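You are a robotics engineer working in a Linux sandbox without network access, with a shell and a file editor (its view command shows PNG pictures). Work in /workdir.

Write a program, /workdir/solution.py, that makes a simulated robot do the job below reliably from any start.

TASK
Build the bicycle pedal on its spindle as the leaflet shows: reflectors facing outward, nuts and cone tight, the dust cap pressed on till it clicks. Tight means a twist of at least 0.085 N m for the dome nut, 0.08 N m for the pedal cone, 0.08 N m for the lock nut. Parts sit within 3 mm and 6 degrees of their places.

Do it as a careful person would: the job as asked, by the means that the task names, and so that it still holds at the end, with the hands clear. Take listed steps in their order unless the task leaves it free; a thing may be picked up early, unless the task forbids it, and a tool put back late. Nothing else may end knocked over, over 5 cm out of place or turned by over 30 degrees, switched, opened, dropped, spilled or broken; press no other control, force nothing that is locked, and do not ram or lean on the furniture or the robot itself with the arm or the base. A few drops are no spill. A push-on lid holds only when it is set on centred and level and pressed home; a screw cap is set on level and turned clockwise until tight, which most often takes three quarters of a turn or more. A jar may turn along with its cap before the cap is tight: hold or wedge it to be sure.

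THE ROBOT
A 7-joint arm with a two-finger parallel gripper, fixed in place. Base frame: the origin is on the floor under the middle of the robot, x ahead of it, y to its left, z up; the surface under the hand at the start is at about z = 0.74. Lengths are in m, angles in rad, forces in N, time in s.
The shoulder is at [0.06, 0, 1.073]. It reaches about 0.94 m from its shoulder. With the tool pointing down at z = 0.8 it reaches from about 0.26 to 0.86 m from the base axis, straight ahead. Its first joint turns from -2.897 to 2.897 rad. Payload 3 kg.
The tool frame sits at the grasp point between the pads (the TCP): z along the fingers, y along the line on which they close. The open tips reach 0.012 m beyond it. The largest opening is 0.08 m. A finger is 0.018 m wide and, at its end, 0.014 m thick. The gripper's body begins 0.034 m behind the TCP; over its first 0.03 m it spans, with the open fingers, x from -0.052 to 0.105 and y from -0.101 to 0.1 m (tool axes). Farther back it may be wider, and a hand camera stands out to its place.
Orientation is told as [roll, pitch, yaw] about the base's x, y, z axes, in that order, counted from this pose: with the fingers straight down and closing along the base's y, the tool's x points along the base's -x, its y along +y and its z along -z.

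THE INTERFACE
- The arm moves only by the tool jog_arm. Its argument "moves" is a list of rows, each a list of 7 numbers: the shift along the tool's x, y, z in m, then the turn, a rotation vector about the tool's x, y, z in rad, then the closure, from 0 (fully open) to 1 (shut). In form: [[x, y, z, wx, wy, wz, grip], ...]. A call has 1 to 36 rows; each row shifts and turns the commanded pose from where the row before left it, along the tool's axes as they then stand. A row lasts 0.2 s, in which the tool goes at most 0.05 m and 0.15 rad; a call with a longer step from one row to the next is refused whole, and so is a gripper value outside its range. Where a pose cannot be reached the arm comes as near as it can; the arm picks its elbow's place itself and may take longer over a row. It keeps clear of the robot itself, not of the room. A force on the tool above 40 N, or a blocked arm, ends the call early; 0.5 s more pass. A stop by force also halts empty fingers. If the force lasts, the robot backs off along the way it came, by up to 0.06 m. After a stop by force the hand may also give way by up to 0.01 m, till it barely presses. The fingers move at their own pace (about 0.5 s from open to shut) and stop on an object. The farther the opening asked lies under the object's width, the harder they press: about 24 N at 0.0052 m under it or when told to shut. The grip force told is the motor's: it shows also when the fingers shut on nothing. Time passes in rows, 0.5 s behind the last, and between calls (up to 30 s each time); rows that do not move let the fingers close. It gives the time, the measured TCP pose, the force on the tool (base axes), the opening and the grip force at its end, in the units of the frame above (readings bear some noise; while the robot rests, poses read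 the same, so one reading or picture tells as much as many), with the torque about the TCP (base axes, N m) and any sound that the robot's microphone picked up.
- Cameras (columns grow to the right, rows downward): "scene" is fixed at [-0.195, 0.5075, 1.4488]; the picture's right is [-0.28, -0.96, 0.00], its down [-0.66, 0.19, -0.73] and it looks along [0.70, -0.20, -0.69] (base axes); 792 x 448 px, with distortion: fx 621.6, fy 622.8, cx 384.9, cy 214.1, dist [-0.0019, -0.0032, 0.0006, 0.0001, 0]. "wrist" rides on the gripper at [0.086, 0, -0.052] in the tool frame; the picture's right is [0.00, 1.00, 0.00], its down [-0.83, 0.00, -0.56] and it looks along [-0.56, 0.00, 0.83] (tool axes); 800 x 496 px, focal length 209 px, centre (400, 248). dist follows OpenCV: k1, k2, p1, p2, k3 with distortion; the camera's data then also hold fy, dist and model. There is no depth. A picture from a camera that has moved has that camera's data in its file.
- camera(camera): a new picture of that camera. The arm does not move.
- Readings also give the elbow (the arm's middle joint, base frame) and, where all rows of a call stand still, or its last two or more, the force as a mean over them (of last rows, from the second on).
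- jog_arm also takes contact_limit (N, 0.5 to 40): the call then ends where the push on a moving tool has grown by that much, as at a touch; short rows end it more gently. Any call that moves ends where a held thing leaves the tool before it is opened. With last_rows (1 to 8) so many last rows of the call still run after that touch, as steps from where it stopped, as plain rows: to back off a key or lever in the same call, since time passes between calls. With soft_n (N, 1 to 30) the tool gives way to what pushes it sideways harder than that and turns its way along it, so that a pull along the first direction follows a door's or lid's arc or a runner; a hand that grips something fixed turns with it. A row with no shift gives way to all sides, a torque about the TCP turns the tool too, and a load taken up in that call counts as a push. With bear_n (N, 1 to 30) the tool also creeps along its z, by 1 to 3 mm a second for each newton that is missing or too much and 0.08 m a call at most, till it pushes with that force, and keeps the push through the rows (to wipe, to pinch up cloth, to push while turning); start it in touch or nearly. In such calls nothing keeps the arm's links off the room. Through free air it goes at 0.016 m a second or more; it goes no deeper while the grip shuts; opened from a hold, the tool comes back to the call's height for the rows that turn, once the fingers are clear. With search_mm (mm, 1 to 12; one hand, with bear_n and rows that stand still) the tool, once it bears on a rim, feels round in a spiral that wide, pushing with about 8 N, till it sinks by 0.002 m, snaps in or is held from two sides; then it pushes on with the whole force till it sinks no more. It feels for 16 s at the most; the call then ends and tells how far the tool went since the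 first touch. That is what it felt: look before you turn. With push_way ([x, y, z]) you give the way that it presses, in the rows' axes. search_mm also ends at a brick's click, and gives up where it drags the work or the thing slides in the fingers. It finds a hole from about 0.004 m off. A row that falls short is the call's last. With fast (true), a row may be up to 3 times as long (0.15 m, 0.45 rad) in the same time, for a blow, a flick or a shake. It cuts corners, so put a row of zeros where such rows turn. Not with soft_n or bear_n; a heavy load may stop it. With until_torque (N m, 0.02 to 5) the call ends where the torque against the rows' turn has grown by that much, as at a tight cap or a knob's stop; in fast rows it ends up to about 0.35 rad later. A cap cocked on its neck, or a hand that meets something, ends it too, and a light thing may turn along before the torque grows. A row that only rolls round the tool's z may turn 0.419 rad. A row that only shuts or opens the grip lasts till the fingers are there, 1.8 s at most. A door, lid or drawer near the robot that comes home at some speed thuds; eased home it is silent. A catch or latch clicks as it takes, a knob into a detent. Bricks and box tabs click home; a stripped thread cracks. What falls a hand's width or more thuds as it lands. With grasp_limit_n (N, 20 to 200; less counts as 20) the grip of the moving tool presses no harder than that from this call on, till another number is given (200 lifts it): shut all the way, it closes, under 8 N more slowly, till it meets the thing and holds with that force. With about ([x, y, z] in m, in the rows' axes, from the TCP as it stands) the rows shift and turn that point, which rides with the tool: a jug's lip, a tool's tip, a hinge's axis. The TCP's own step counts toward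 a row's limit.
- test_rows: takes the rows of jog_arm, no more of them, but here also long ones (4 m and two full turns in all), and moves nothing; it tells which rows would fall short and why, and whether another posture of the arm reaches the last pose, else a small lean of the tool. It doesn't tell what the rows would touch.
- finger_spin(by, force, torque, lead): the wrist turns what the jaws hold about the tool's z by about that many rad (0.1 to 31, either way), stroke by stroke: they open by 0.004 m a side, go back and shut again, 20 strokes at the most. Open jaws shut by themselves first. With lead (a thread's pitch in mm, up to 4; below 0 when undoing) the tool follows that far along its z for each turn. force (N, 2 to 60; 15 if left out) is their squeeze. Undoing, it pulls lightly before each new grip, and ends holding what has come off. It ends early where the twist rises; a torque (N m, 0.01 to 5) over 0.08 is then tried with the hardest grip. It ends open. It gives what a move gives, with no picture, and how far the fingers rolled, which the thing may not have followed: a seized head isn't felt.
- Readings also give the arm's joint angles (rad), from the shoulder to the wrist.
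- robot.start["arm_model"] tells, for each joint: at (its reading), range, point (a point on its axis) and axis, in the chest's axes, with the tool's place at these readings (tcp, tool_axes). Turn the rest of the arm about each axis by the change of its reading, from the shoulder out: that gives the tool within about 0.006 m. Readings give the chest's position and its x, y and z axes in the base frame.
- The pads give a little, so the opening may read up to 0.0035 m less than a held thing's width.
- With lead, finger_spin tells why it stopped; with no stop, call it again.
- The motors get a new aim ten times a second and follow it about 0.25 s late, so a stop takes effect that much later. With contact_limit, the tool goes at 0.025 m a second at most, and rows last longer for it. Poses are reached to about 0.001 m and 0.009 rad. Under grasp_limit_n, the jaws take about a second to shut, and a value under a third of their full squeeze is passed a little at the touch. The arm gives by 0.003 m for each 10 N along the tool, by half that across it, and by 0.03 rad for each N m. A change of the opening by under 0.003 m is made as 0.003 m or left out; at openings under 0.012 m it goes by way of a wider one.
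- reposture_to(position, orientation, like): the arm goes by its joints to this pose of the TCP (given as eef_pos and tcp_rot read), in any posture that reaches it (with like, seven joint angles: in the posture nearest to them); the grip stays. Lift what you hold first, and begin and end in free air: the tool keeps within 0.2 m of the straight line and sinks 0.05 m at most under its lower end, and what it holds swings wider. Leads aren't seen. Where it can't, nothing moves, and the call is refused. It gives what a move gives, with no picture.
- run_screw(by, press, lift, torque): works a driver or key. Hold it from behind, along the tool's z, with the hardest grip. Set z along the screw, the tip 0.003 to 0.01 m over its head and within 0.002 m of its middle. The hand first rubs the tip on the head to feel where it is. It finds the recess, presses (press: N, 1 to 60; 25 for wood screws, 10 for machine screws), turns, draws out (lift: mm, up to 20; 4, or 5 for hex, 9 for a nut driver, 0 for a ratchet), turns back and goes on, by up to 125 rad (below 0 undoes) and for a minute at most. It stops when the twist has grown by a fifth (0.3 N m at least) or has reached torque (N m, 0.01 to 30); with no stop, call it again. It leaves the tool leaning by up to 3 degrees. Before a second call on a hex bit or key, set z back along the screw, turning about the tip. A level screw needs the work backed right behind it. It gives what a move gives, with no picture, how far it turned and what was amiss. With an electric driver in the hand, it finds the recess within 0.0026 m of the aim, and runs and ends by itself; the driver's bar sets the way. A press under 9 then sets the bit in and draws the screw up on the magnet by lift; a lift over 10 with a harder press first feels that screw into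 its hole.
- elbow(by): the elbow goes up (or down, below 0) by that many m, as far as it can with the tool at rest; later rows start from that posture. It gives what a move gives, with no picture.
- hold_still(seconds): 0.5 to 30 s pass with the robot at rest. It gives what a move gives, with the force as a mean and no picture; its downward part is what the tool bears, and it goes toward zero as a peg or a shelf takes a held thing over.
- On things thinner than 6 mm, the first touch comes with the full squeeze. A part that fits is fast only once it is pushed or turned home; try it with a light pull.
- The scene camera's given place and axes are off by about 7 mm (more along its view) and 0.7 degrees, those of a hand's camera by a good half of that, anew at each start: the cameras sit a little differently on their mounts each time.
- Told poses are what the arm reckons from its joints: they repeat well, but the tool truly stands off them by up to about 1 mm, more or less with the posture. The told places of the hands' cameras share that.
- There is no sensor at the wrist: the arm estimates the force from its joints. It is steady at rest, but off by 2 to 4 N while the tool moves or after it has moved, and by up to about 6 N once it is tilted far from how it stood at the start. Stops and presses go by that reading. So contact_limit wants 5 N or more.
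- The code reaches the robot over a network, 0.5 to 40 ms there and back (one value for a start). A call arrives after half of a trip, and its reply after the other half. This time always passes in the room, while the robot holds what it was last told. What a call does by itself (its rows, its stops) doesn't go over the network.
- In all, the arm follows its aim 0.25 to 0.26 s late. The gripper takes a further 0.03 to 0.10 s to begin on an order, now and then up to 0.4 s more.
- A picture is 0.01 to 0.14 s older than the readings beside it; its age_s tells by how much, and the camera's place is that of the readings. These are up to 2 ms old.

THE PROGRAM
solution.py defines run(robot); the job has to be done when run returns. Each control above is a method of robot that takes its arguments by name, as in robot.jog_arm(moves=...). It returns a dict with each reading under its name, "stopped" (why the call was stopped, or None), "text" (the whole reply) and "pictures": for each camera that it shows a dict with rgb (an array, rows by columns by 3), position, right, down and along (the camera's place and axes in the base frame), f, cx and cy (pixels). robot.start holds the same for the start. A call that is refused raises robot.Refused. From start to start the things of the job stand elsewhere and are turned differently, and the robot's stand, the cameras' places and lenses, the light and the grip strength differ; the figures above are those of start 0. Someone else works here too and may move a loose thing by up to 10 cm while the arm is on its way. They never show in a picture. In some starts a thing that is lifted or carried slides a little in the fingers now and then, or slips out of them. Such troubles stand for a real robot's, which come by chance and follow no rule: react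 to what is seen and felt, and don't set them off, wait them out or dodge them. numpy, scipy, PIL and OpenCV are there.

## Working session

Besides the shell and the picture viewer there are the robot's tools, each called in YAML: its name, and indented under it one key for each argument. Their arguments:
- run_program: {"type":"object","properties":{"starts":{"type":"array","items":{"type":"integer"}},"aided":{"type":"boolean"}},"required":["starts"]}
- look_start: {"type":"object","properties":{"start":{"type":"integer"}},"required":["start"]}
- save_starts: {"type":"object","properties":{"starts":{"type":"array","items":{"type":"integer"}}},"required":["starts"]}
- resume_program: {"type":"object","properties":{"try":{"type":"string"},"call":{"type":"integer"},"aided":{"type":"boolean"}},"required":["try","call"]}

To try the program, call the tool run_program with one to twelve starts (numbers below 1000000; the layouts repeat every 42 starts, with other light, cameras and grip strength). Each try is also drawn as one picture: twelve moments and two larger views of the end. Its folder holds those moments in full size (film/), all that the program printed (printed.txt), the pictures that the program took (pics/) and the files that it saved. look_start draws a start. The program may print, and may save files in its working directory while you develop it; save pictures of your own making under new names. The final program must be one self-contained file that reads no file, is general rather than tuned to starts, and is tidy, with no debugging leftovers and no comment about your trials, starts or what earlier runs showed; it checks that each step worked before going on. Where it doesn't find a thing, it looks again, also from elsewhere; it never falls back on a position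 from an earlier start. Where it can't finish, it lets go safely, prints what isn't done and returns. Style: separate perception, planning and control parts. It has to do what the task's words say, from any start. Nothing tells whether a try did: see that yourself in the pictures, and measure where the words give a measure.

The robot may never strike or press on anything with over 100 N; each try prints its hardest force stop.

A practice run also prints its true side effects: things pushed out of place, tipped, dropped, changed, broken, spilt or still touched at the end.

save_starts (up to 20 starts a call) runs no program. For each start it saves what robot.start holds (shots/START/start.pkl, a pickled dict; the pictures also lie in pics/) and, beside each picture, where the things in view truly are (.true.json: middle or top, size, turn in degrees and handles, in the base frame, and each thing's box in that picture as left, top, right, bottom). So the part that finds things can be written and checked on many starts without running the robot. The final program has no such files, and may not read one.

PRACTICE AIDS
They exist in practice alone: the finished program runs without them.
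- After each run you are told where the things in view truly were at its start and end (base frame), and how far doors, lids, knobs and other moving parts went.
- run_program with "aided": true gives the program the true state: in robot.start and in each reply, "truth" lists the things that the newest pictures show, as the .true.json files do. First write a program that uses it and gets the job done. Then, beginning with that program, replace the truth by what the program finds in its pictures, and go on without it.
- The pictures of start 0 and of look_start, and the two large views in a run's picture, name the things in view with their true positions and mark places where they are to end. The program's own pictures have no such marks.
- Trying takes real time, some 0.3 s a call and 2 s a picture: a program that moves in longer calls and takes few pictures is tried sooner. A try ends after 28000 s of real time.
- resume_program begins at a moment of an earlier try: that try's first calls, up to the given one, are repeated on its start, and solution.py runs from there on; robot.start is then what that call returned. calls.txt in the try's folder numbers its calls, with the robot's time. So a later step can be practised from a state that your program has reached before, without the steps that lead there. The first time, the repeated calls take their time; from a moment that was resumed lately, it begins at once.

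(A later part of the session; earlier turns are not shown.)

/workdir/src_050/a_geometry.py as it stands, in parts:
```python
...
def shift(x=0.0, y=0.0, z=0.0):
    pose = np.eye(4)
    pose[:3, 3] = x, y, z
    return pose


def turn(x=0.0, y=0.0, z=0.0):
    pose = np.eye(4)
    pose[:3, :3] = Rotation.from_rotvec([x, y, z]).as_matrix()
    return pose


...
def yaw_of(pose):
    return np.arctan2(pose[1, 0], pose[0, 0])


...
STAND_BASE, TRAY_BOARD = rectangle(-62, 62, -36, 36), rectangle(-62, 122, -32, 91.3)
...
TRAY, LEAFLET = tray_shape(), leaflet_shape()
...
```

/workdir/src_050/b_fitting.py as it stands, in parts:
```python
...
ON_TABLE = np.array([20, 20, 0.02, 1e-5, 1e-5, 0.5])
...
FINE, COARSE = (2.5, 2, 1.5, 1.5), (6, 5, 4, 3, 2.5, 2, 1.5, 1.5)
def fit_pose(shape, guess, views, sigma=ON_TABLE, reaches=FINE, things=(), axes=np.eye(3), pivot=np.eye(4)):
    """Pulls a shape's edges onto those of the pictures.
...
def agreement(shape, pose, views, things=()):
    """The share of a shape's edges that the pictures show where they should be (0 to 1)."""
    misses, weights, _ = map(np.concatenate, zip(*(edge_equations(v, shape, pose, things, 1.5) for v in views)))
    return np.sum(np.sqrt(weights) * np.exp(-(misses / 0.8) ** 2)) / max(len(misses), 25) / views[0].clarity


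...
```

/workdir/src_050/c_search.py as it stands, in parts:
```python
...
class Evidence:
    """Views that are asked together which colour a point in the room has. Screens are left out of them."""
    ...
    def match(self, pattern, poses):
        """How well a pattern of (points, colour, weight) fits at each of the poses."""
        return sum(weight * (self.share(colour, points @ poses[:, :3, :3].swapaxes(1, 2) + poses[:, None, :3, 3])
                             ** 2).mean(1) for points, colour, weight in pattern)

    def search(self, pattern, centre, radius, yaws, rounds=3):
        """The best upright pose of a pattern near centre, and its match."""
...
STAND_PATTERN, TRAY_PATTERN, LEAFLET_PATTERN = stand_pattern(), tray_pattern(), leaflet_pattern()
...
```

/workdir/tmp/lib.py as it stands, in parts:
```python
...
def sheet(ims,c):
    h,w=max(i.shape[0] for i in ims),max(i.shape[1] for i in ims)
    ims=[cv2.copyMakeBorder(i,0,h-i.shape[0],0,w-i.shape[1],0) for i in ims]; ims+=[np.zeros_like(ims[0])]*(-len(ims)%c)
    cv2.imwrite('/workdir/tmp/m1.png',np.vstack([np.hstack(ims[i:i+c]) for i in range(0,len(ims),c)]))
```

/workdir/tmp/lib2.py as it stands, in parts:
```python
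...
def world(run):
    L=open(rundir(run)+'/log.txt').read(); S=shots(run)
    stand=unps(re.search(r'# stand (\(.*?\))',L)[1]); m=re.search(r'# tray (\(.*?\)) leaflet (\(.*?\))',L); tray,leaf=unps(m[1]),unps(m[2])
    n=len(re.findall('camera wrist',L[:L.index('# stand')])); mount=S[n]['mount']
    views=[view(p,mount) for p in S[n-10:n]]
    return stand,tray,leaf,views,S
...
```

```bash
cd /workdir; cat src/c_search.py
```

```text
TABLE_RGB = np.array([101, 130, 110], np.float32)
SOFTNESS = (0.05, 0.05, 0.12)
# Ranges of redness, yellowness and brightness, in a picture that is balanced on the green of the table.
COLOURS = {
    "table": [((-0.34, -0.14), (0.07, 0.27), (0.4, 1.7))],
    "steel": [((-0.11, 0.07), (-0.07, 0.11), (0.76, 9))],
    "black": [((-0.25, 0.15), (-0.07, 0.25), (-1, 0.38)), ((-0.11, 0.08), (-0.06, 0.11), (-1, 0.8))],
    "dark steel": [((-0.25, 0.15), (-0.07, 0.25), (-1, 0.42)), ((-0.11, 0.08), (-0.08, 0.11), (-1, 1.1))],
    "blue": [((-0.2, -0.03), (-0.28, -0.06), (0.2, 0.9))],
    "wood": [((0.13, 0.37), (0.16, 0.44), (0.35, 1.7))],
    "brass": [((-0.08, 0.33), (0.4, 1.0), (0.2, 9))],
    "speckled": [((-0.06, 0.22), (0.03, 0.6), (0.5, 9))],
    "orange": [((0.38, 1.5), (0.3, 1.2), (0.2, 9))],
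}


def table_rgb(views):
    pixels = np.concatenate([view.image[::3, ::3].reshape(-1, 3) for view in views])
    red, green, blue = (pixels + np.float32(4)).T
    greenish = pixels[(green > 1.13 * red) & (green > 1.1 * blue)]
    return np.median(greenish, axis=0).astype(np.float32) if len(greenish) > 100 else TABLE_RGB


def specks(image):
    """How surely each pixel lies at a pale spot that is too small for a short line to fit into (0 to 1)."""
    blue, diagonal = blurred(image[..., 2], 0.7), np.eye(5, dtype=np.uint8)
    lines = np.ones((1, 7), np.uint8), np.ones((7, 1), np.uint8), diagonal, diagonal[::-1].copy()
    plain = np.max([cv2.morphologyEx(blue, cv2.MORPH_OPEN, line) for line in lines], axis=0)
    return ((cv2.dilate((blue - plain) / (plain + 20), np.ones((3, 3))) - 0.05) / 0.07).clip(0, 1)


def colour_map(image, colour):
    """How surely each pixel of a balanced picture has that colour (0 to 1)."""
    most = 1
    if colour == "speckled":    # the balls and the cage of a race blend to the colour of wood, which has no specks
        image, most = blurred(image, 1.2), specks(image)
    red, green, blue = cv2.split(image)
    level = (red + green + blue) / 3
    features = (red - green) / (level + 12), (green - blue) / (level + 12), level / float(TABLE_RGB.mean())
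    return np.max([np.min([np.minimum(value - low, high - value) / soft + 0.5
                           for value, (low, high), soft in zip(features, ranges, SOFTNESS)], axis=0)
                   for ranges in COLOURS[colour]], axis=0).clip(0, most)


def grid(centre, radius, step):
    span = np.arange(-radius, radius + step / 2, step)
    return np.stack([*np.meshgrid(span, span, indexing="ij"), np.zeros((len(span),) * 2)], -1) + centre


def blurred(level, spread):
    return cv2.GaussianBlur(level, (0, 0), spread)


def peaks(points, level, least):
    found = (level == cv2.dilate(level, np.ones((7, 7)))) & (level > least)
    return points[found][np.argsort(-level[found])]


class Evidence:
    """Views that are asked together which colour a point in the room has. Screens are left out of them."""

    def __init__(self, views, screens=()):
        self.views = views
        self.clear = [1 - view.silhouettes(screens) for view in views]
        self.gains = {mounted: TABLE_RGB / table_rgb([view for view in views if bool(view.hand) == mounted])
                      for mounted in {bool(view.hand) for view in views}}
        self.maps = {}

    def readings(self, colour, points):
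        """For each view, how surely a table of points has the colour, and how well the view shows them."""
        if colour not in self.maps:
            maps = (colour_map(view.image * self.gains[bool(view.hand)], colour) for view in self.views)
            self.maps[colour] = [np.dstack([255 * sure * clear, 255 * clear]).astype(np.uint8)
                                 for sure, clear in zip(maps, self.clear)]
        points = points.astype(np.float32)
        for view, layers in zip(self.views, self.maps[colour]):
            local = cv2.transform(points, inv(view.camera)[:3])
            depth = local[..., 2].clip(min=1)
            columns, rows = (local[..., i] / depth * float(view.focal[i]) + float(view.centre[i]) for i in (0, 1))
            sure, shown = cv2.split(cv2.remap(layers, columns, rows, cv2.INTER_LINEAR) / np.float32(255))
            yield sure, shown, float(view.focal[0]) / depth.clip(min=150)

    def share(self, colour, points):
        """The share of the views that show the points in the colour; sharper views count more."""
        total, weight = 0, 0.05
        for sure, shown, sharpness in self.readings(colour, points):
            total, weight = total + sure * sharpness, weight + shown * sharpness
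        return total / weight

    def ever(self, colour, points):
        """How surely any one view shows the points in the colour."""
        return np.max([sure * (sharpness > 0.3) for sure, _, sharpness in self.readings(colour, points)], axis=0)

    def patches(self, colour, points, least):
        """Those points of a grid where a patch some four steps wide has the colour, the surest first."""
        return peaks(points, blurred(self.share(colour, points) ** 2, 1.2), least)

    def match(self, pattern, poses):
        """How well a pattern of (points, colour, weight) fits at each of the poses."""
        return sum(weight * (self.share(colour, points @ poses[:, :3, :3].swapaxes(1, 2) + poses[:, None, :3, 3])
                             ** 2).mean(1) for points, colour, weight in pattern)

    def search(self, pattern, centre, radius, yaws, rounds=3):
        """The best upright pose of a pattern near centre, and its match."""
        yaws, step = np.array(yaws, float), radius / 3
        spread = np.ptp(yaws) / max(len(yaws) - 1, 1)
        for _ in range(rounds):
            places = grid(centre, radius, step).reshape(-1, 3)
            poses = np.repeat([turn(z=yaw) for yaw in yaws], len(places), axis=0)
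            poses[:, :3, 3] = np.tile(places, (len(yaws), 1))
            scores = self.match(pattern, poses)
            best = poses[scores.argmax()]
            centre, radius, step, spread = best[:3, 3], step, step / 2, spread / 2
            yaws = np.unique(yaw_of(best) + spread * np.arange(-2, 3))
        return best, scores.max()

    def tumble(self, pattern, pose, count=240):
        """The best pose of a pattern near a given one, however it may lean, and its match."""
        random, poses, middle = np.random.default_rng(0), pose[None], pattern[0][0].mean(0)
        for spread in 0.75 ** np.arange(9):
            steps = np.tile(np.eye(4), (count, 1, 1))
            steps[:, :3, :3] = Rotation.from_rotvec(random.normal(0, 0.3 * spread, (count, 3))).as_matrix()
            steps[:, :3, 3] = middle - steps[:, :3, :3] @ middle + random.normal(0, 6 * spread, (count, 3))
            poses = np.r_[poses, np.resize(poses, steps.shape) @ steps]
            scores = self.match(pattern, poses)
            poses = poses[np.argsort(-scores)[:12]]
        return poses[0], scores.max()


def probes(shape, pose, near, far, count=70, tops_only=False):
    """Points over the ground whose distance from a shape lies in a range; inside, it is below zero."""
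    corners = carry(pose, shape.skeleton)
    low, high = corners.min(0) - max(far, 0), corners.max(0) + max(far, 0)
    points = np.random.default_rng(0).uniform(np.r_[low[:2], max(low[2], 0)], high, (40000, 3))
    distances = shape.distance(carry(inv(pose), points))
    points = points[(distances > near) & (distances < far)]
    if tops_only:
        points = points[shape.distance(carry(inv(pose), points + [0, 0, 2.5])) > 0]
    return points[:count]


def rim(corners, margin, z=0.0, count=12):
    """Points round a rectangle, a margin outside it."""
    corners = corners + margin * np.sign(corners - corners.mean(0))
    points = np.concatenate([np.linspace(a, b, count, endpoint=False) for a, b in zip(corners, np.roll(corners, 1, 0))])
    return np.c_[points, np.full(len(points), z)]


def stand_pattern():
    return [(probes(STAND, np.eye(4), -2, -0.5, tops_only=True), "blue", 0.5), (rim(STAND_BASE, -5, 7), "blue", 0.5),
            (rim(STAND_BASE, 8), "blue", -1.0), (rim(STAND_BASE, 12), "table", 0.3)]


def tray_pattern():
    pattern = [(rim(TRAY_BOARD, -7, 9.5), "wood", 0.7), (rim(TRAY_BOARD, 8), "wood", -0.7)]
    for kind, place in TRAY_PLACES[2:]:
        pattern.append((probes(kind.shape, place, -9, -0.5, 30), kind.colour, 0.3))
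    return pattern


def leaflet_pattern():
    across, up = np.meshgrid(np.linspace(-202, 202, 16), [0.03, 0.2, 0.5, 0.8, 0.97])
    sheet = np.c_[across.ravel(), 165 * up.ravel(), 265 * up.ravel()]
    front = np.c_[across[0], np.full(16, -10), np.zeros(16)]
    sides = np.array([[222 * side, y, 0] for side in SIDES for y in (-10, 0, 10, 20)])
    return [(sheet, "steel", 0.3), (sheet[:16], "steel", 0.3), (sheet, "table", -1.0), (sheet[:16], "table", -0.5),
            (front, "table", 0.4), (sides, "table", 0.3)]


STAND_PATTERN, TRAY_PATTERN, LEAFLET_PATTERN = stand_pattern(), tray_pattern(), leaflet_pattern()


def on_table(point):
    return np.array([point[0], point[1], TABLE_Z])


def is_ground(shape, pose):
    """Whether other things can come to rest on this one."""
    return shape in (STAND, TRAY, PLATE) and pose[2, 3] < TABLE_Z + 30


def on_ground(points, things):
    """The points, set down on the table or on whichever of the things is ground."""
    points, tops = points * [1, 1, 0], np.full(points.shape[:-1], TABLE_Z)
    for shape, pose in things:
        if is_ground(shape, pose):
            tops = np.maximum(tops, -shape.first_hit(carry(inv(pose), points), -pose[2, :3]))
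    return points + tops.clip(max=TABLE_Z + 28.6)[..., None] * [0, 0, 1]


def table_top(evidence, centre):
    """The table's top round centre, as a slab without the corners that lie beyond the arm's reach."""
    points = grid(on_table(centre), 650, 10)
    green = (evidence.share("table", points) > 0.5) & (norm(points - on_table(SHOULDER), axis=-1) < 1000)
    labels = cv2.connectedComponents(cv2.morphologyEx(green.astype(np.uint8), cv2.MORPH_OPEN, np.ones((3, 3))))[1]
    largest = points[labels == 1 + np.bincount(labels[labels > 0] - 1).argmax()]
    return Shape().solid(cv2.convexHull(largest[:, :2].astype(np.float32))[:, 0].astype(float), 0, 2 * TABLE_Z)


def find_work(evidence, centre, radius):
    """The poses of the pedal's tray, within a radius of centre, and of the stand beside it; or None."""
    seeds = evidence.patches("wood", grid(on_table(centre) + [0, 0, 10], radius, 20), 0.1)[:8]
    tray, match = best_of(evidence.search(TRAY_PATTERN, on_table(seed), 75, ALL_ROUND, 4) for seed in seeds)
    if match < 0.55:
        return None
    seeds = evidence.patches("blue", grid(on_table(tray[:3, 3]) + [0, 0, 12], 330, 12.5), 0.05)[:5]
    stand, match = best_of(evidence.search(STAND_PATTERN, on_table(seed), 30, ALL_ROUND[:12], 4) for seed in seeds)
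    return (tray, stand) if match > 0.45 else None


def refined(evidence, pattern, pose):
    return evidence.search(pattern, pose[:3, 3], 12, yaw_of(pose) + np.arange(-2, 3) * 0.04)[0]


def follow_tray(tray, views):
    """The tray's pose: as it was, unless the views bear out another one much better."""
    rough = Evidence(views).search(TRAY_PATTERN, tray[:3, 3], 120, yaw_of(tray) + np.arange(-4, 5) * 0.15, 5)[0]
    poses = [fit_pose(TRAY, guess, views, ON_TABLE, COARSE) for guess in (tray, rough)]
    pose, score = best_of((pose, agreement(TRAY, pose, views)) for pose in poses)
    return pose if score > max(0.3, agreement(TRAY, tray, views) + 0.15) else tray


def best_leaflet(evidence, seeds, yaws):
    rough = [evidence.search(LEAFLET_PATTERN, seed, 60, yaws, 1) for seed in seeds.reshape(-1, 3)]
    return best_of(evidence.search(LEAFLET_PATTERN, pose[:3, 3], 45, yaw_of(pose) + np.arange(-2, 3) * 0.08, 4)
                   for pose, _ in sorted(rough, key=lambda pair: -pair[1])[:3])


def find_leaflet(evidence, stand):
    """The leaflet stands behind the work and faces the robot."""
    yaws = bearing_of(stand[:3, 3]) - pi / 2 + np.arange(-9, 10) * pi / 18
    return best_leaflet(evidence, grid(stand[:3, 3], 280, 140), yaws)[0]


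def other_leaflets(evidence, leaflet):
    """The poses of other kits' leaflets that stand on the same table, to either side of the pedal's."""
    yaws = yaw_of(leaflet) + np.arange(-3, 4) * 0.15
    found = (best_leaflet(evidence, carry(leaflet, grid([660 * side, 0, 0], 210, 140)), yaws) for side in SIDES)
    return [pose for pose, match in found if match > 0.75]


def own_points(kind, pose):
    """Points that have a part's colour from wherever they are seen. Upright steel faces only mirror the table."""
    points = probes(kind.shape, pose, -99, -0.8, 400, tops_only=kind.colour == "steel")
    return points[norm(carry(inv(pose), points)[:, :2], axis=1) > kind.bore][:70]


@lru_cache
def part_pattern(kind, rest):
    pose = kind.rests[rest]
    return [(own_points(kind, pose), kind.colour, 1.0), (probes(kind.shape, pose, 2, 5), kind.colour, -1.0)]


def surroundings(shape, pose, margin=9.0):
    """Points on the table a margin outside a shape's footprint."""
    footprint, ways = carry(pose, shape.skeleton)[:, :2], polygon(1, 32)
    return np.c_[footprint[(ways @ footprint.T).argmax(1)] + margin * ways, np.full(32, TABLE_Z)]


def lowest(shape, pose):
    return carry(pose, shape.skeleton)[:, 2].min()


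def highest(shape, pose):
    return carry(pose, shape.skeleton)[:, 2].max()


def lookalikes(kind, pose):
    """The poses in which a part fills about the same room, beginning with the given one."""
    middle = shift(*kind.shape.middle)
    spins = QUARTERS[::1 if kind is TREAD_KIND else 2] if kind.period == 2 * pi else (0,)
    poses = [pose @ middle @ turn(z=spin) @ inv(middle) for spin in spins]
    poses += [overturned(kind, other) for other in poses if kind.two_ended]
    return [shift(z=lowest(kind.shape, pose) - lowest(kind.shape, other)) @ other for other in poses]


def overturned(kind, pose):
    return pose @ shift(*kind.shape.middle) @ turn(x=pi) @ shift(*-kind.shape.middle)


@lru_cache
def ways_down(kind):
    """The directions, in a part's own axes, that may point down when it rests on level ground."""
    rests = [*kind.rests, *(overturned(kind, rest) for rest in kind.rests if kind.reversible)]
    return np.array([-(pose @ turn(z=spin))[2, :3] for rest in rests for pose in lookalikes(kind, rest)
                     for spin in np.arange(0, 2 * pi - 0.01, kind.period or 0.05)])


def laid_flat(kind, pose, things):
    """The nearest pose in which a part rests on level ground."""
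    down, shape = -pose[2, :3], kind.shape
    way = ways_down(kind)[(ways_down(kind) @ down).argmax()]
    axis = np.cross(way, down)
    swing = axis * np.arctan2(norm(axis), way @ down) / max(norm(axis), 1e-9)
    flat = pose @ shift(*shape.middle) @ turn(*swing) @ shift(*-shape.middle)
    return shift(z=on_ground(carry(flat, [shape.middle]), things)[0, 2] - lowest(shape, flat)) @ flat


def hollowness(kind, pose, views, screens):
    """Above zero if the views show a part's hollows where they should be, below zero if they show plain faces.

    A hollow is darker than the face beside it, or much lighter where the table shows through it.
    """
    local, total, weight = np.reshape(kind.hollows, (-1, 3)), 0.0, 4.0
    for view in views if len(local) else ():
        pixels = view.project(carry(pose, local))
        shown = view.frames(pixels) & ~kind.shape.hides(local, carry(inv(pose), view.eye))
        shown &= ~view.blocked(carry(pose, local), screens)
        level = sum(cv2.remap(view.image, (pixels + offset)[None].astype(np.float32), None, cv2.INTER_LINEAR)[0].mean(1)
                    for offset in polygon(0.7, 4)) + 10
        darker = (level[1::2] - level[::2]) / (level[1::2] + level[::2])
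        distinct = shown[::2] * shown[1::2] * (norm(pixels[::2] - pixels[1::2], axis=1) / 4).clip(max=1)
        total += distinct @ (np.maximum(darker, -darker - 0.15).clip(0, 0.3) - 0.13)
        weight += distinct.sum()
    return 2 * total / weight


def settle(kind, guesses, views, screens, restarts=ROUND_ABOUT):
    """The pose of a resting part that the nearest views bear out best, and its agreement with them.

    A part that is thought to be upright has to look much better upside down before that is believed.
    """
    def bonus(pose):
        faith = 0.12 if tilt_of(guesses[0]) < 0.5 else 0.03
        return hollowness(kind, pose, views, screens) + faith * (pose[:3, 2] @ guesses[0][:3, 2] > 0)

    marks = carry(guesses[0], [kind.shape.middle * [1, 1, level] for level in ((1, 0.3, 1.7) if kind.tall else (1,))])
    views = [view for view in views if view.frames(view.project(marks[0]), 8) and not all(view.blocked(marks, screens))]
    views = sorted(views, key=lambda view: norm(view.eye - marks[0]))[:4]
    if not views:
        return guesses[0], 0.0
    fit = partial(best_fit, kind.shape, views=views, things=screens, restarts=restarts, bonus=bonus,
                  pivot=shift(*kind.shape.middle))
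    if abs(guesses[0][2, 2]) > 0.999:
        level = ON_TABLE * [1, 1, 1, 1, 1, 1 if kind.period else 1e-4]
        return fit(guesses, sigma=[5, 5, 0.02, 0.01, 0.01, 0.15] if kind is REFLECTOR_KIND else level)
    pose, score = fit(guesses, sigma=[20, 20, 1.0, 0.05, 0.05, 0.5])
    flat = laid_flat(kind, pose, screens)
    change = norm(carry(flat, kind.shape.skeleton) - carry(pose, kind.shape.skeleton), axis=1).max()
    if change > min(8, 0.6 * kind.shape.radius) or any(gap_between(kind.shape, flat, *thing) < -2 for thing in screens):
        return pose, score
    flat, flat_score = fit([flat], sigma=ON_TABLE)
    note('  flat %.2f free %.2f' % (flat_score, score))  #D
    return (flat, flat_score) if flat_score > score - 0.12 else (pose, score)


def search_near(evidence, kind, rest, seed):
    """Where a part's pattern fits best, resting in that way on the level of the seed; and its match."""
    period = kind.period if rest == 0 else 2 * pi
    footprint = norm(carry(kind.rests[rest], kind.shape.skeleton)[:, :2], axis=1).max()
    yaws = np.arange(0, period - 0.01, pi / 12) if period else [0]
    return evidence.search(part_pattern(kind, rest), seed, 0.8 * footprint, yaws, 4)


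def standing_sightings(evidence, kind, seeds, screens):
    """(pose, merit) of whatever may be a part of that kind, upright on the bare table."""
    for seed in seeds:
        pose, match = search_near(evidence, kind, 0, on_table(seed))
        around = surroundings(kind.shape, pose)
        covered = np.any([shape.distance(carry(inv(at), around + [0, 0, 2])) < 5 for shape, at in screens], axis=0)
        bare = np.maximum(evidence.ever("table", around[None])[0], covered).mean()
        if match > 0.2 and bare > 0.55:
            guesses = [guess for guess in lookalikes(kind, pose) if tilt_of(guess) < 1]
            pose, score = settle(kind, guesses, evidence.views, screens, ROUND_ABOUT[::3])
            yield pose, match + score - 0.6 * (1 - bare)


def find_parts(views, parts, centre, table, screens):
    """Gives each of the loose parts the best sighting of its kind, if there is a convincing one."""
    evidence, found = Evidence(views, screens), []
    for kind in dict.fromkeys(part.kind for part in parts if part.lost):
        seeds = evidence.patches(kind.colour, grid(on_table(centre) + [0, 0, 5], 520, 3), 0.1)
        if len(seeds):
            bare = evidence.share("table", seeds[:, None] + np.c_[polygon(32, 16), [-5] * 16]).mean(1)
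            seeds = seeds[(bare > 0.25) & (table.distance(seeds) < 0)]
        found += [(kind, *sighting) for sighting in standing_sightings(evidence, kind, seeds, screens)]
    taken = []
    for kind, pose, merit in sorted(found, key=lambda sighting: -sighting[2]):
        part = next((part for part in parts if part.lost and part.kind is kind), None)
        middle = carry(pose, kind.shape.middle)
        if merit > CONVINCING and part and all(shape.distance(carry(inv(at), middle)) > 4 for shape, at in taken):
            part.pose, part.lost = pose, False
            taken.append((kind.shape, pose))
            note('found', kind.name, ps(pose), '%.2f' % merit)  #D


def fresh_patches(evidence, earlier, kind, ground, table):
    """Places over a grid on the ground where a part's colour shows that was not there earlier, the surest first."""
    levels = [evidence.share(kind.colour, points) ** 2 * (1 - earlier.share(kind.colour, points))
              for points in (ground + [0, 0, 4], ground + [0, 0, 18])]
    level = np.max([blurred(level, kind.width / 12) - 1.5 * blurred(level, kind.width / 3) for level in levels], axis=0)
    return peaks(ground, level * (table.distance(ground) < 5), 0.03)


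def can_rest(kind, pose, things):
    """Whether a part could stay in a pose: about flat on the ground, or leaning on something and held up from below."""
    shape, flat = kind.shape, laid_flat(kind, pose, things)
    if norm(rotvec(inv(flat) @ pose)) < 0.35 and abs(lowest(shape, flat) - lowest(shape, pose)) < 6:
        return True
    gaps, sunk = (np.array([gap_between(shape, at, *thing) for thing in things]) for at in (pose, shift(z=-6) @ pose))
    height = lowest(shape, pose) - TABLE_Z
    return min(height, *gaps) > -4 and any(gaps < 6) and (height < 6 or any(sunk < gaps.clip(max=2) - 1.5))


def stray_sightings(evidence, earlier, kind, seeds, table, screens):
    """(pose, merit) of whatever may be a part of that kind, fallen anyhow. What was there earlier does not count."""
    def fresh(rest, pose, match):
        return match - max(0, earlier.match(part_pattern(kind, rest), pose[None])[0]), rest, pose

    def best_distinct(options):
        kept = []
        for match, rest, pose in sorted(options, key=lambda option: -option[0]):
            distinct = all(rest != other or norm((pose - at)[:2, 3]) > 8 for _, other, at in kept)
            if distinct and match > 0.1 and table.distance(pose[:3, 3]) < 0:
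                kept.append((match, rest, pose))
        return kept[:5]

    level = [fresh(rest, *search_near(evidence, kind, rest, seed)) for seed in seeds for rest in range(len(kind.rests))]
    leaning = [fresh(rest, *evidence.tumble(part_pattern(kind, rest), pose)) for _, rest, pose in level]
    for options, doubt in ((level, 0), (leaning, 0.12)):
        for match, rest, pose in best_distinct(options):
            spins = np.arange(6 if rest and kind.shape.radius < 30 else 1) * pi / 6
            guesses = [guess for spin in spins for guess in lookalikes(kind, pose @ turn(z=spin) @ kind.rests[rest])]
            pose, score = settle(kind, guesses, evidence.views, screens, ROUND_ABOUT[::3])
            note('  lead', kind.name, rest, doubt, carry(pose, kind.shape.middle).round(), 'tilt %.0f %.2f %.2f' % (np.degrees(tilt_of(pose)), match, score), can_rest(kind, pose, screens))  #D
            merit = match + score - doubt - 0.3 * (not can_rest(kind, pose, screens))
            yield overturned(kind, pose) if kind.reversible and pose[2, 2] < 0 else pose, merit


def stowed_sighting(part, tray, views, screens):
    """The pose of a part if it is at its place in the tray, and the merit of that. A fair match there is no chance."""
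    pose, score = settle(part.kind, [tray @ part.place], views, screens)
    merit = score + Evidence(views).match(part_pattern(part.kind, 0), pose[None])[0]
    return pose, merit + 0.4 * (merit > 0.7)


SEEN, SEATED, SHARP = 0.42, 0.6, 0.66           # of agreements; the last is the stand's in sharp pictures
LIKELY, CONVINCING, CERTAIN = 0.6, 0.85, 1.1    # of merits
FRAME_PLAY = np.array([0.7, 0.7, 0.3, 0.008, 0.008, 0.04])


def hold_at_rest(kind, pose, view, screens):
    """The pose, in the tool frame, of a part that the jaws have just closed on, centred and perhaps squared."""
    axis = kind.shape.middle * [0, 0, 1]
    centred = view.tool @ shift(y=-pinch(kind.shape, inv(view.tool) @ pose)[1]) @ inv(view.tool) @ pose
    guesses = [centred]
    if kind.period and abs(pose[2, 2]) > 0.95:
        askew = wrap(heading_of(view.tool) - yaw_of(pose), pi / 3 if kind is LOCK_NUT_KIND else pi / 2)
        guesses.append(centred @ turn(z=askew * np.sign(pose[2, 2])))
        if kind is TREAD_KIND and abs(askew) < 0.1:     # black between black pads, it shows less well than before
            note('  at rest: off [0 0] change [0 0 0] [0 0 0] 0')  #D
            return inv(view.tool) @ centred
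    axes = turn(z=heading_of(view.tool))[:3, :3]
    rocking = 0.02 if kind is REFLECTOR_KIND and pose[2, 2] > 0.95 else 0.002
    sigma = [1.5, 0.3, 0.02, 0.005, rocking, 0.1 if kind.period else 1e-4]
    seen, score = best_fit(kind.shape, guesses, [view], sigma, screens, np.outer(np.arange(-5, 6), axes[:, 0]),
                           axes=axes, pivot=shift(*axis))
    seen = seen if score > 0.3 else guesses[-1]
    note('  at rest: off', (inv(view.tool) @ pose)[:2, 3].round(1), 'change', (inv(view.tool) @ (seen - centred))[:3, 3].round(2), np.degrees(rotvec(seen @ inv(centred))).round(1), '%.2f' % score)  #D
    return inv(view.tool) @ seen


def hold_in_flight(kind, hold, view, screens):
    """The hold anew: in the fingers a part may slide down, and a long, smooth one may swing between them."""
    swings = kind in (FRAME_KIND, REFLECTOR_KIND, PLATE_KIND)
    sigma = [0.15 + 2 * abs(view.tool[2, 0]), 0.15, 2.0, 0.005, 0.03 if swings else 0.002, 0.04 if swings else 1e-4]
    guesses = [view.tool @ shift(z=4 + slide) @ turn(y=swing) @ shift(z=-4) @ hold
               for slide in np.arange(0, 9, 1.5) for swing in ((0, -0.1, 0.1) if swings else (0,))]
    how = dict(things=screens, axes=view.tool[:3, :3], pivot=shift(*carry(inv(hold), [0, 0, 4])))
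    kept = fit_pose(kind.shape, view.tool @ hold, [view], sigma, **how)
    seen, score = best_fit(kind.shape, guesses, [view], sigma, **how)
    seen = seen if score > agreement(kind.shape, kept, [view], screens) + 0.04 else kept
    note('  in flight: change', (inv(view.tool) @ seen - hold)[:3, 3].round(2), np.degrees(rotvec(inv(view.tool) @ seen @ inv(hold))).round(1), '%.2f %.2f <- %.2f' % (score, agreement(kind.shape, kept, [view]), agreement(kind.shape, view.tool @ hold, [view])))  #D
    return inv(view.tool) @ seen


def colour_shares(evidence, colour, points, screens=()):
    """For each view, the share of those points that are in plain sight which have the colour."""
    shares = []
    for view, (sure, _, _) in zip(evidence.views, evidence.readings(colour, points[None])):
        free = ~view.blocked(points, screens)
        shares.append(sure[0] @ free / max(free.sum(), 5))
    return np.array(shares)


def fit_seated_reflector(seat, evidence):
    """Little of a reflector shows in its slot, so the colour over the slot tells how high it stands."""
    top = np.array([[x, y, 57.5] for x in (0, 1.5, 3) for y in (-3, 0, 3)])
    shares = np.array([colour_shares(evidence, "orange", carry(seat, top + [0, 0, rise])) for rise in range(30)])
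    note('  orange', shares[0].round(2), np.round(shares.min(1)[:14:2], 2))  #D
    rise = max(0, np.argmax(np.r_[shares.min(1), 0] < 0.5) - 9)
    return seat @ shift(z=rise), 1.3 * np.sqrt(np.sort(shares[0])[-2:].prod())


def fit_seated(kind, seat, views, screens):
    """The pose of a part that is in its seat, or askew or stuck over it; and how surely it is there (0 to 1)."""
    def colouring(pose):
        return colour_shares(evidence, kind.colour, carry(pose, points), screens)

    evidence, points = Evidence(views), own_points(kind, np.eye(4))
    if kind is REFLECTOR_KIND:
        return fit_seated_reflector(seat, evidence)
    if kind is RACE_KIND:       # the next part takes it along, so anywhere well down the spindle will do
        rises = np.arange(0, TABLE_Z + SPINDLE_TIP - seat[2, 3] - 15, 3)
        return seat, min(1, 4 * max(colouring(seat @ shift(z=rise)).min() for rise in rises))
    spins = {TREAD_KIND: np.arange(-4, 5) * 0.14, LOCK_NUT_KIND: np.arange(4) * pi / 12}.get(kind, (0,))
    sigma = [0.4, 0.4, 1.0, 0.005, 0.005, 0.08 if kind.period else 1e-4]
    fit = partial(best_fit, kind.shape, views=views, sigma=sigma, things=screens)
    down = fit([seat @ turn(z=spin) for spin in spins])
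    stuck = fit([seat @ upright(0, 0, rise, spin) for rise in np.arange(2, 13, 2) for spin in spins[::2]])
    pose, score = stuck if stuck[1] > down[1] + 0.05 else down
    note('  edges %.2f %.2f' % (down[1], stuck[1]), colouring(pose).round(2))  #D
    return pose, (score + min(1, colouring(pose).mean() / 0.7)) / 2
```

```bash
cd /workdir; cat tmp/lib2.py; cat tmp/lib.py | head -60; sed -n '/def check_neighbours/,/def locate/p' src/f_workshop.py; grep -n "TRAY" src/a_geometry.py
```

```text
exec(open('/workdir/tmp/lib.py').read())
def world(run):
    L=open(rundir(run)+'/log.txt').read(); S=shots(run)
    stand=unps(re.search(r'# stand (\(.*?\))',L)[1]); m=re.search(r'# tray (\(.*?\)) leaflet (\(.*?\))',L); tray,leaf=unps(m[1]),unps(m[2])
    n=len(re.findall('camera wrist',L[:L.index('# stand')])); mount=S[n]['mount']
    views=[view(p,mount) for p in S[n-10:n]]
    return stand,tray,leaf,views,S
def drops(kinds=None):
    out=[]
    for d in sorted(glob.glob('/workdir/runs/030_*')):
        run=d.split('/')[-1]
        for l in open(d+'/log.txt'):
            m=re.match(r'# DROP (.*?) shots (\d+) (\d+) from (\[.*?\]) (.*)',l)
            if m and (not kinds or m[1] in kinds):
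                t=eval(m[5])
                if t['centre'][2]>.7: out.append((run,KINDS[m[1]],int(m[2]),int(m[3]),t))
    return out
def crop(v,c,r,size=200):
    px=v.project(c[None])[0]; h=max(8,int(r*v.focal[0]/((c-v.eye)@v.camera[:3,2])))
    im=cv2.getRectSubPix(v.image[...,::-1].copy(),(2*h,2*h),tuple(map(float,px)))
    return cv2.rotate(cv2.resize((255*(im/255)**.7).astype(np.uint8),(size,size),interpolation=cv2.INTER_CUBIC),cv2.ROTATE_180)
import sys,pickle,glob
sys.path.insert(0,'/workdir'); sys.path.insert(0,'/workdir/tmp')
NOTES=[]
def note(*a): NOTES.append(' '.join(map(str,a)))
def tag(t): pass
for f in sorted(glob.glob('/workdir/src/*.py')): exec(open(f).read())
from mont import mont
from truth import things
D=np.radians
def start(s): return pickle.load(open(f'/workdir/shots/{s}/start.pkl','rb'))
def tool_of(r): return make_pose(Rotation.from_euler("xyz", r["tcp_rot"]).as_matrix() @ POINTING_DOWN[:3, :3], 1000*np.array(r['eef_pos']))
def ps(T): return '(%.2f %.2f %.2f yaw %.1f tilt %.1f %.1f)'%(*T[:3,3],np.degrees(yaw_of(T)),np.degrees(T[0,2]),np.degrees(T[1,2]))
MOUNT8=CAMERA_MOUNT@shift(.71,-.55,4.26)@turn(0,-.00113,-.0017)
def rundir(run): return sorted(glob.glob('/workdir/runs/'+run+'*'),key=len)[0]
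class Shot(dict):
    def __missing__(s,k):
        if k!='rgb': raise KeyError(k)
        return cv2.imread(s['file'])[...,::-1].copy()
def shots(run):
    d=rundir(run); S=[Shot(p) for p in pickle.load(open(d+'/shots.pkl','rb'))]
    F=sorted(glob.glob(d+'/pics/*_wrist.png'),key=lambda f:int(f.split('/')[-1].split('_')[0]))
    for p,f in zip(S,F[len(F)-len(S):]): p['file']=f
    return S
def view(p,mount=None): return View(p,p.get('mount',MOUNT8) if mount is None else mount,1000*p['read']['finger_gap'])
def overlay(v,items,sc=3,pad=25,box=None,label='',rot=True,occl=()):
    im=cv2.resize((255*(v.image[...,::-1]/255)**.75).astype(np.uint8),None,fx=sc,fy=sc,interpolation=cv2.INTER_CUBIC); allp=[]
    for sh,P in items:
        _,px,_=v.model_edges(sh,P,occl); allp.append(px)
        for q in (px+.5)*sc: cv2.circle(im,(int(q[0]),int(q[1])),1,(0,0,255),-1)
    allp=np.concatenate(allp)
    if box is None:
        if len(allp)==0: return np.zeros((20,20,3),np.uint8)
        box=np.r_[allp.min(0)-pad,allp.max(0)+pad].clip(0).astype(int)
    x0,y0,x1,y1=np.array(box)*sc; im=im[y0:y1,x0:x1]
    im=cv2.rotate(im,cv2.ROTATE_180) if rot else im.copy(); cv2.putText(im,label,(4,16),0,.55,(0,255,255),2); return im
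import re
KINDS={k.name:k for k in (*LOOSE_KINDS,RACE_KIND,PLATE_KIND,REFLECTOR_KIND)}
def unps(t):
    x,y,z,yaw,a,b=map(float,re.findall(r'-?\d+\.\d+',t)[:6]); a,b=D(a),D(b); n=np.array([a,b,np.sqrt(max(0,1-a*a-b*b))])
    X=np.array([np.cos(D(yaw)),np.sin(D(yaw)),0]); X[2]=-(X@n)/max(n[2],1e-3); X/=norm(X)
    return make_pose(np.c_[X,np.cross(n,X),n],(x,y,z))
def picks(run):
    """(kind, pose on table, index of gripped shot, index of flight shot, confirm shots)"""
    out=[]; cur=None; conf=[]
    for l in open(rundir(run)+'/log.txt'):
        m=re.search(r'camera wrist shot (\d+)',l)
        if m: shot=int(m[1])
        m=re.match(r'#  confirm (.*?) (\(.*\))',l)
        if m: kind,pose=KINDS[m[1]],unps(m[2]); conf=conf[-1:]+[shot]
        if 'at rest' in l: cur=[kind,pose,shot,None,conf]; out.append(cur)
        if 'in flight' in l and cur and cur[3] is None: cur[3]=shot
    return out
def sheet(ims,c):
    h,w=max(i.shape[0] for i in ims),max(i.shape[1] for i in ims)
    ims=[cv2.copyMakeBorder(i,0,h-i.shape[0],0,w-i.shape[1],0) for i in ims]; ims+=[np.zeros_like(ims[0])]*(-len(ims)%c)
    cv2.imwrite('/workdir/tmp/m1.png',np.vstack([np.hstack(ims[i:i+c]) for i in range(0,len(ims),c)]))
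    def check_neighbours(self, views, place):
        """A falling part may knock others. Returns the loose parts round a place that are no longer where they were."""
        near = [part for part in self.loose_parts() if not part.stowed and norm(part.pose[:2, 3] - place[:2]) < 130]
        for part in near:
            pose, score = settle(part.kind, [part.pose], views, self.screens(part))
            note(' neighbour', part.kind.name, 'moved %.1f %.2f' % (norm((pose - part.pose)[:3, 3]), score))  #D
            part.pose, part.lost = pose if score > SEEN else part.pose, 0 < score <= SEEN
        return [part for part in near if part.lost]

    def leads(self, part, views, centre, radius):
        """Places where the colour of a lost part shows anew, and the evidence for them."""
        steel = part.kind.colour == "steel"     # which does not show against the end plate
        evidence = Evidence(views, [thing for thing in self.obstacles()[2:] if steel or not is_ground(*thing)])
        ground = self.room().ground(grid(centre, radius, 3))
        return fresh_patches(evidence, self.background, part.kind, ground, self.table), evidence

    def sighting(self, part, views, place):
        """The pose that a lost part most likely has, near a place or back in the tray, and the merit of that."""
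        seeds, evidence = self.leads(part, views, place, 130)
        options = list(stray_sightings(evidence, self.background, part.kind, seeds[:8], self.table, self.obstacles()))
        if part.place is not None:
            options.append(stowed_sighting(part, self.tray, views, self.obstacles()))
        return best_of(options)

    def tours(self):
        """Ever more views for the search: none, two from high up, then those of two rounds lower down."""
        around = carry(upright(*self.stand[:3, 3], yaw_of(self.leaflet)),
                       [[0, -170, 0], [-220, -170, 0], [-220, 40, 0], [220, 40, 0], [220, -170, 0]])
        yield []
        yield [self.look_from(lookout(self.stand[:3, 3], 130 * side)) for side in SIDES]
        for places, twist in ((around, 0.3), (around[::-1], 2.4)):
            yield [view for place in places for view in self.look_at(place, [twist])]

    def locate(self, part):
188:STAND_BASE, TRAY_BOARD = rectangle(-62, 62, -36, 36), rectangle(-62, 122, -32, 91.3)
272:    board, block = TRAY_BOARD, rectangle(-55, 35, 45.7, 83.2)
286:TRAY, LEAFLET = tray_shape(), leaflet_shape()
```

```bash
cd /workdir; cat > tmp/t1.py <<'E'
exec(open('/workdir/tmp/lib3.py').read())
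import time
def flipped(tray):
    c=np.r_[TRAY_BOARD.mean(0),0]; return tray@shift(*c)@turn(z=pi)@shift(*-c)
for d in sorted(glob.glob('/workdir/runs/050_*')+glob.glob('/workdir/runs/048_*')+glob.glob('/workdir/runs/042_*')):
    run=d.split('/')[-1]
    stand,tray,leaf,views,S=world(run)
    ev=Evidence(views); e2=Evidence(views[:2]); out=[]
    for t in (tray,flipped(tray)):
        m2=e2.search(TRAY_PATTERN,t[:3,3],12,yaw_of(t)+np.arange(-2,3)*.04)[1]
        r,m=ev.search(TRAY_PATTERN,t[:3,3],12,yaw_of(t)+np.arange(-2,3)*.04)
        p=fit_pose(TRAY,r,views,ON_TABLE,COARSE)
        parts=[ev.match([q],p[None])[0]/q[2] for q in TRAY_PATTERN]
        out.append('first %.2f all %.2f %s edges %.2f'%(m2,m,np.round(parts,2),agreement(TRAY,p,views)))
    print(run[4:],' | '.join(out),flush=True)
    if run=='050_start1059':
        sheet([cv2.rotate(v.image[...,::-1].copy(),cv2.ROTATE_180) for v in views[:2]],2)
E
python3 tmp/t1.py
```

```text
start100 first 1.21 all 1.23 [0.83 0.05 0.75 0.73 0.74] edges 0.63 | first 0.60 all 0.57 [0.83 0.05 0.   0.   0.01] edges 0.50
start84 first 1.17 all 1.18 [0.82 0.07 0.77 0.68 0.71] edges 0.71 | first 0.58 all 0.54 [0.82 0.07 0.   0.   0.  ] edges 0.58
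start87 first 1.23 all 1.16 [0.78 0.04 0.73 0.68 0.73] edges 0.60 | first 0.59 all 0.53 [0.78 0.04 0.   0.   0.  ] edges 0.50
start89 first 1.19 all 1.16 [0.81 0.06 0.73 0.67 0.66] edges 0.70 | first 0.59 all 0.54 [0.81 0.06 0.   0.   0.  ] edges 0.56
start90 first 1.20 all 1.21 [0.83 0.07 0.73 0.73 0.71] edges 0.66 | first 0.59 all 0.57 [0.83 0.07 0.   0.   0.  ] edges 0.53
start91 first 1.13 all 1.10 [0.83 0.1  0.66 0.62 0.67] edges 0.73 | first 0.57 all 0.54 [0.83 0.11 0.   0.   0.  ] edges 0.58
start92 first 1.20 all 1.20 [0.83 0.06 0.73 0.69 0.72] edges 0.67 | first 0.59 all 0.57 [0.83 0.05 0.   0.01 0.  ] edges 0.54
start94 first 1.18 all 1.16 [0.79 0.09 0.75 0.7  0.75] edges 0.66 | first 0.58 all 0.52 [0.79 0.08 0.   0.01 0.  ] edges 0.53
start98 first 1.23 all 1.17 [0.8  0.05 0.76 0.69 0.72] edges 0.70 | first 0.60 all 0.53 [0.8  0.05 0.   0.   0.  ] edges 0.57
start99 first 1.17 all 1.17 [0.84 0.08 0.72 0.71 0.66] edges 0.72 | first 0.57 all 0.56 [0.84 0.08 0.   0.01 0.  ] edges 0.59
start1047 first 1.15 all 1.14 [0.79 0.09 0.76 0.7  0.66] edges 0.72 | first 0.59 all 0.55 [0.79 0.09 0.   0.02 0.  ] edges 0.58
start1048 first 1.13 all 1.12 [0.8  0.08 0.69 0.62 0.75] edges 0.70 | first 0.56 all 0.52 [0.8  0.08 0.   0.   0.01] edges 0.56
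start1049 first 1.25 all 1.21 [0.8  0.04 0.78 0.72 0.66] edges 0.70 | first 0.62 all 0.56 [0.8  0.04 0.   0.01 0.  ] edges 0.60
start1050 first 1.17 all 1.19 [0.84 0.08 0.79 0.69 0.69] edges 0.74 | first 0.58 all 0.56 [0.84 0.08 0.   0.01 0.  ] edges 0.61
start1051 first 1.26 all 1.17 [0.79 0.05 0.74 0.7  0.7 ] edges 0.71 | first 0.63 all 0.54 [0.79 0.05 0.   0.   0.  ] edges 0.58
start1052 first 1.18 all 1.15 [0.79 0.06 0.74 0.7  0.68] edges 0.66 | first 0.59 all 0.53 [0.79 0.06 0.   0.   0.  ] edges 0.53
start1053 first 1.23 all 1.17 [0.8  0.05 0.75 0.69 0.71] edges 0.67 | first 0.60 all 0.53 [0.8  0.05 0.   0.   0.  ] edges 0.54
start1054 first 1.24 all 1.19 [0.81 0.05 0.79 0.72 0.66] edges 0.74 | first 0.60 all 0.55 [0.81 0.05 0.   0.01 0.  ] edges 0.61
start1055 first 1.18 all 1.10 [0.79 0.07 0.73 0.64 0.58] edges 0.74 | first 0.59 all 0.54 [0.79 0.07 0.   0.01 0.  ] edges 0.57
start1056 first 1.18 all 1.19 [0.84 0.09 0.72 0.71 0.68] edges 0.72 | first 0.59 all 0.57 [0.84 0.09 0.   0.   0.  ] edges 0.59
start1057 first 1.14 all 1.11 [0.8  0.1  0.64 0.65 0.68] edges 0.70 | first 0.58 all 0.54 [0.8 0.1 0.  0.  0. ] edges 0.56
start1058 first 1.15 all 1.17 [0.81 0.06 0.73 0.67 0.7 ] edges 0.71 | first 0.58 all 0.55 [0.81 0.06 0.   0.01 0.  ] edges 0.55
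start1059 first 0.61 all 0.55 [0.82 0.06 0.   0.   0.  ] edges 0.57 | first 1.20 all 1.16 [0.82 0.06 0.72 0.66 0.67] edges 0.72
start1060 first 1.20 all 1.16 [0.79 0.08 0.72 0.68 0.74] edges 0.66 | first 0.59 all 0.53 [0.79 0.08 0.   0.   0.01] edges 0.53
start1061 first 1.16 all 1.09 [0.74 0.06 0.7  0.61 0.68] edges 0.70 | first 0.59 all 0.49 [0.74 0.06 0.   0.   0.  ] edges 0.57
start1062 first 1.21 all 1.15 [0.81 0.06 0.76 0.67 0.65] edges 0.79 | first 0.60 all 0.55 [0.8  0.06 0.   0.   0.  ] edges 0.65
start1063 first 1.23 all 1.17 [0.79 0.06 0.71 0.73 0.73] edges 0.66 | first 0.59 all 0.53 [0.79 0.06 0.   0.   0.  ] edges 0.55
start1064 first 1.22 all 1.16 [0.79 0.05 0.76 0.69 0.68] edges 0.69 | first 0.60 all 0.52 [0.79 0.05 0.   0.   0.  ] edges 0.57
start1065 first 1.18 all 1.19 [0.83 0.08 0.75 0.72 0.69] edges 0.70 | first 0.58 all 0.55 [0.82 0.07 0.   0.01 0.  ] edges 0.55
start1066 first 1.22 all 1.23 [0.85 0.07 0.75 0.73 0.71] edges 0.68 | first 0.60 all 0.59 [0.85 0.07 0.   0.   0.01] edges 0.54
start1067 first 1.16 all 1.16 [0.81 0.05 0.7  0.67 0.72] edges 0.67 | first 0.57 all 0.55 [0.81 0.05 0.   0.   0.  ] edges 0.51
```

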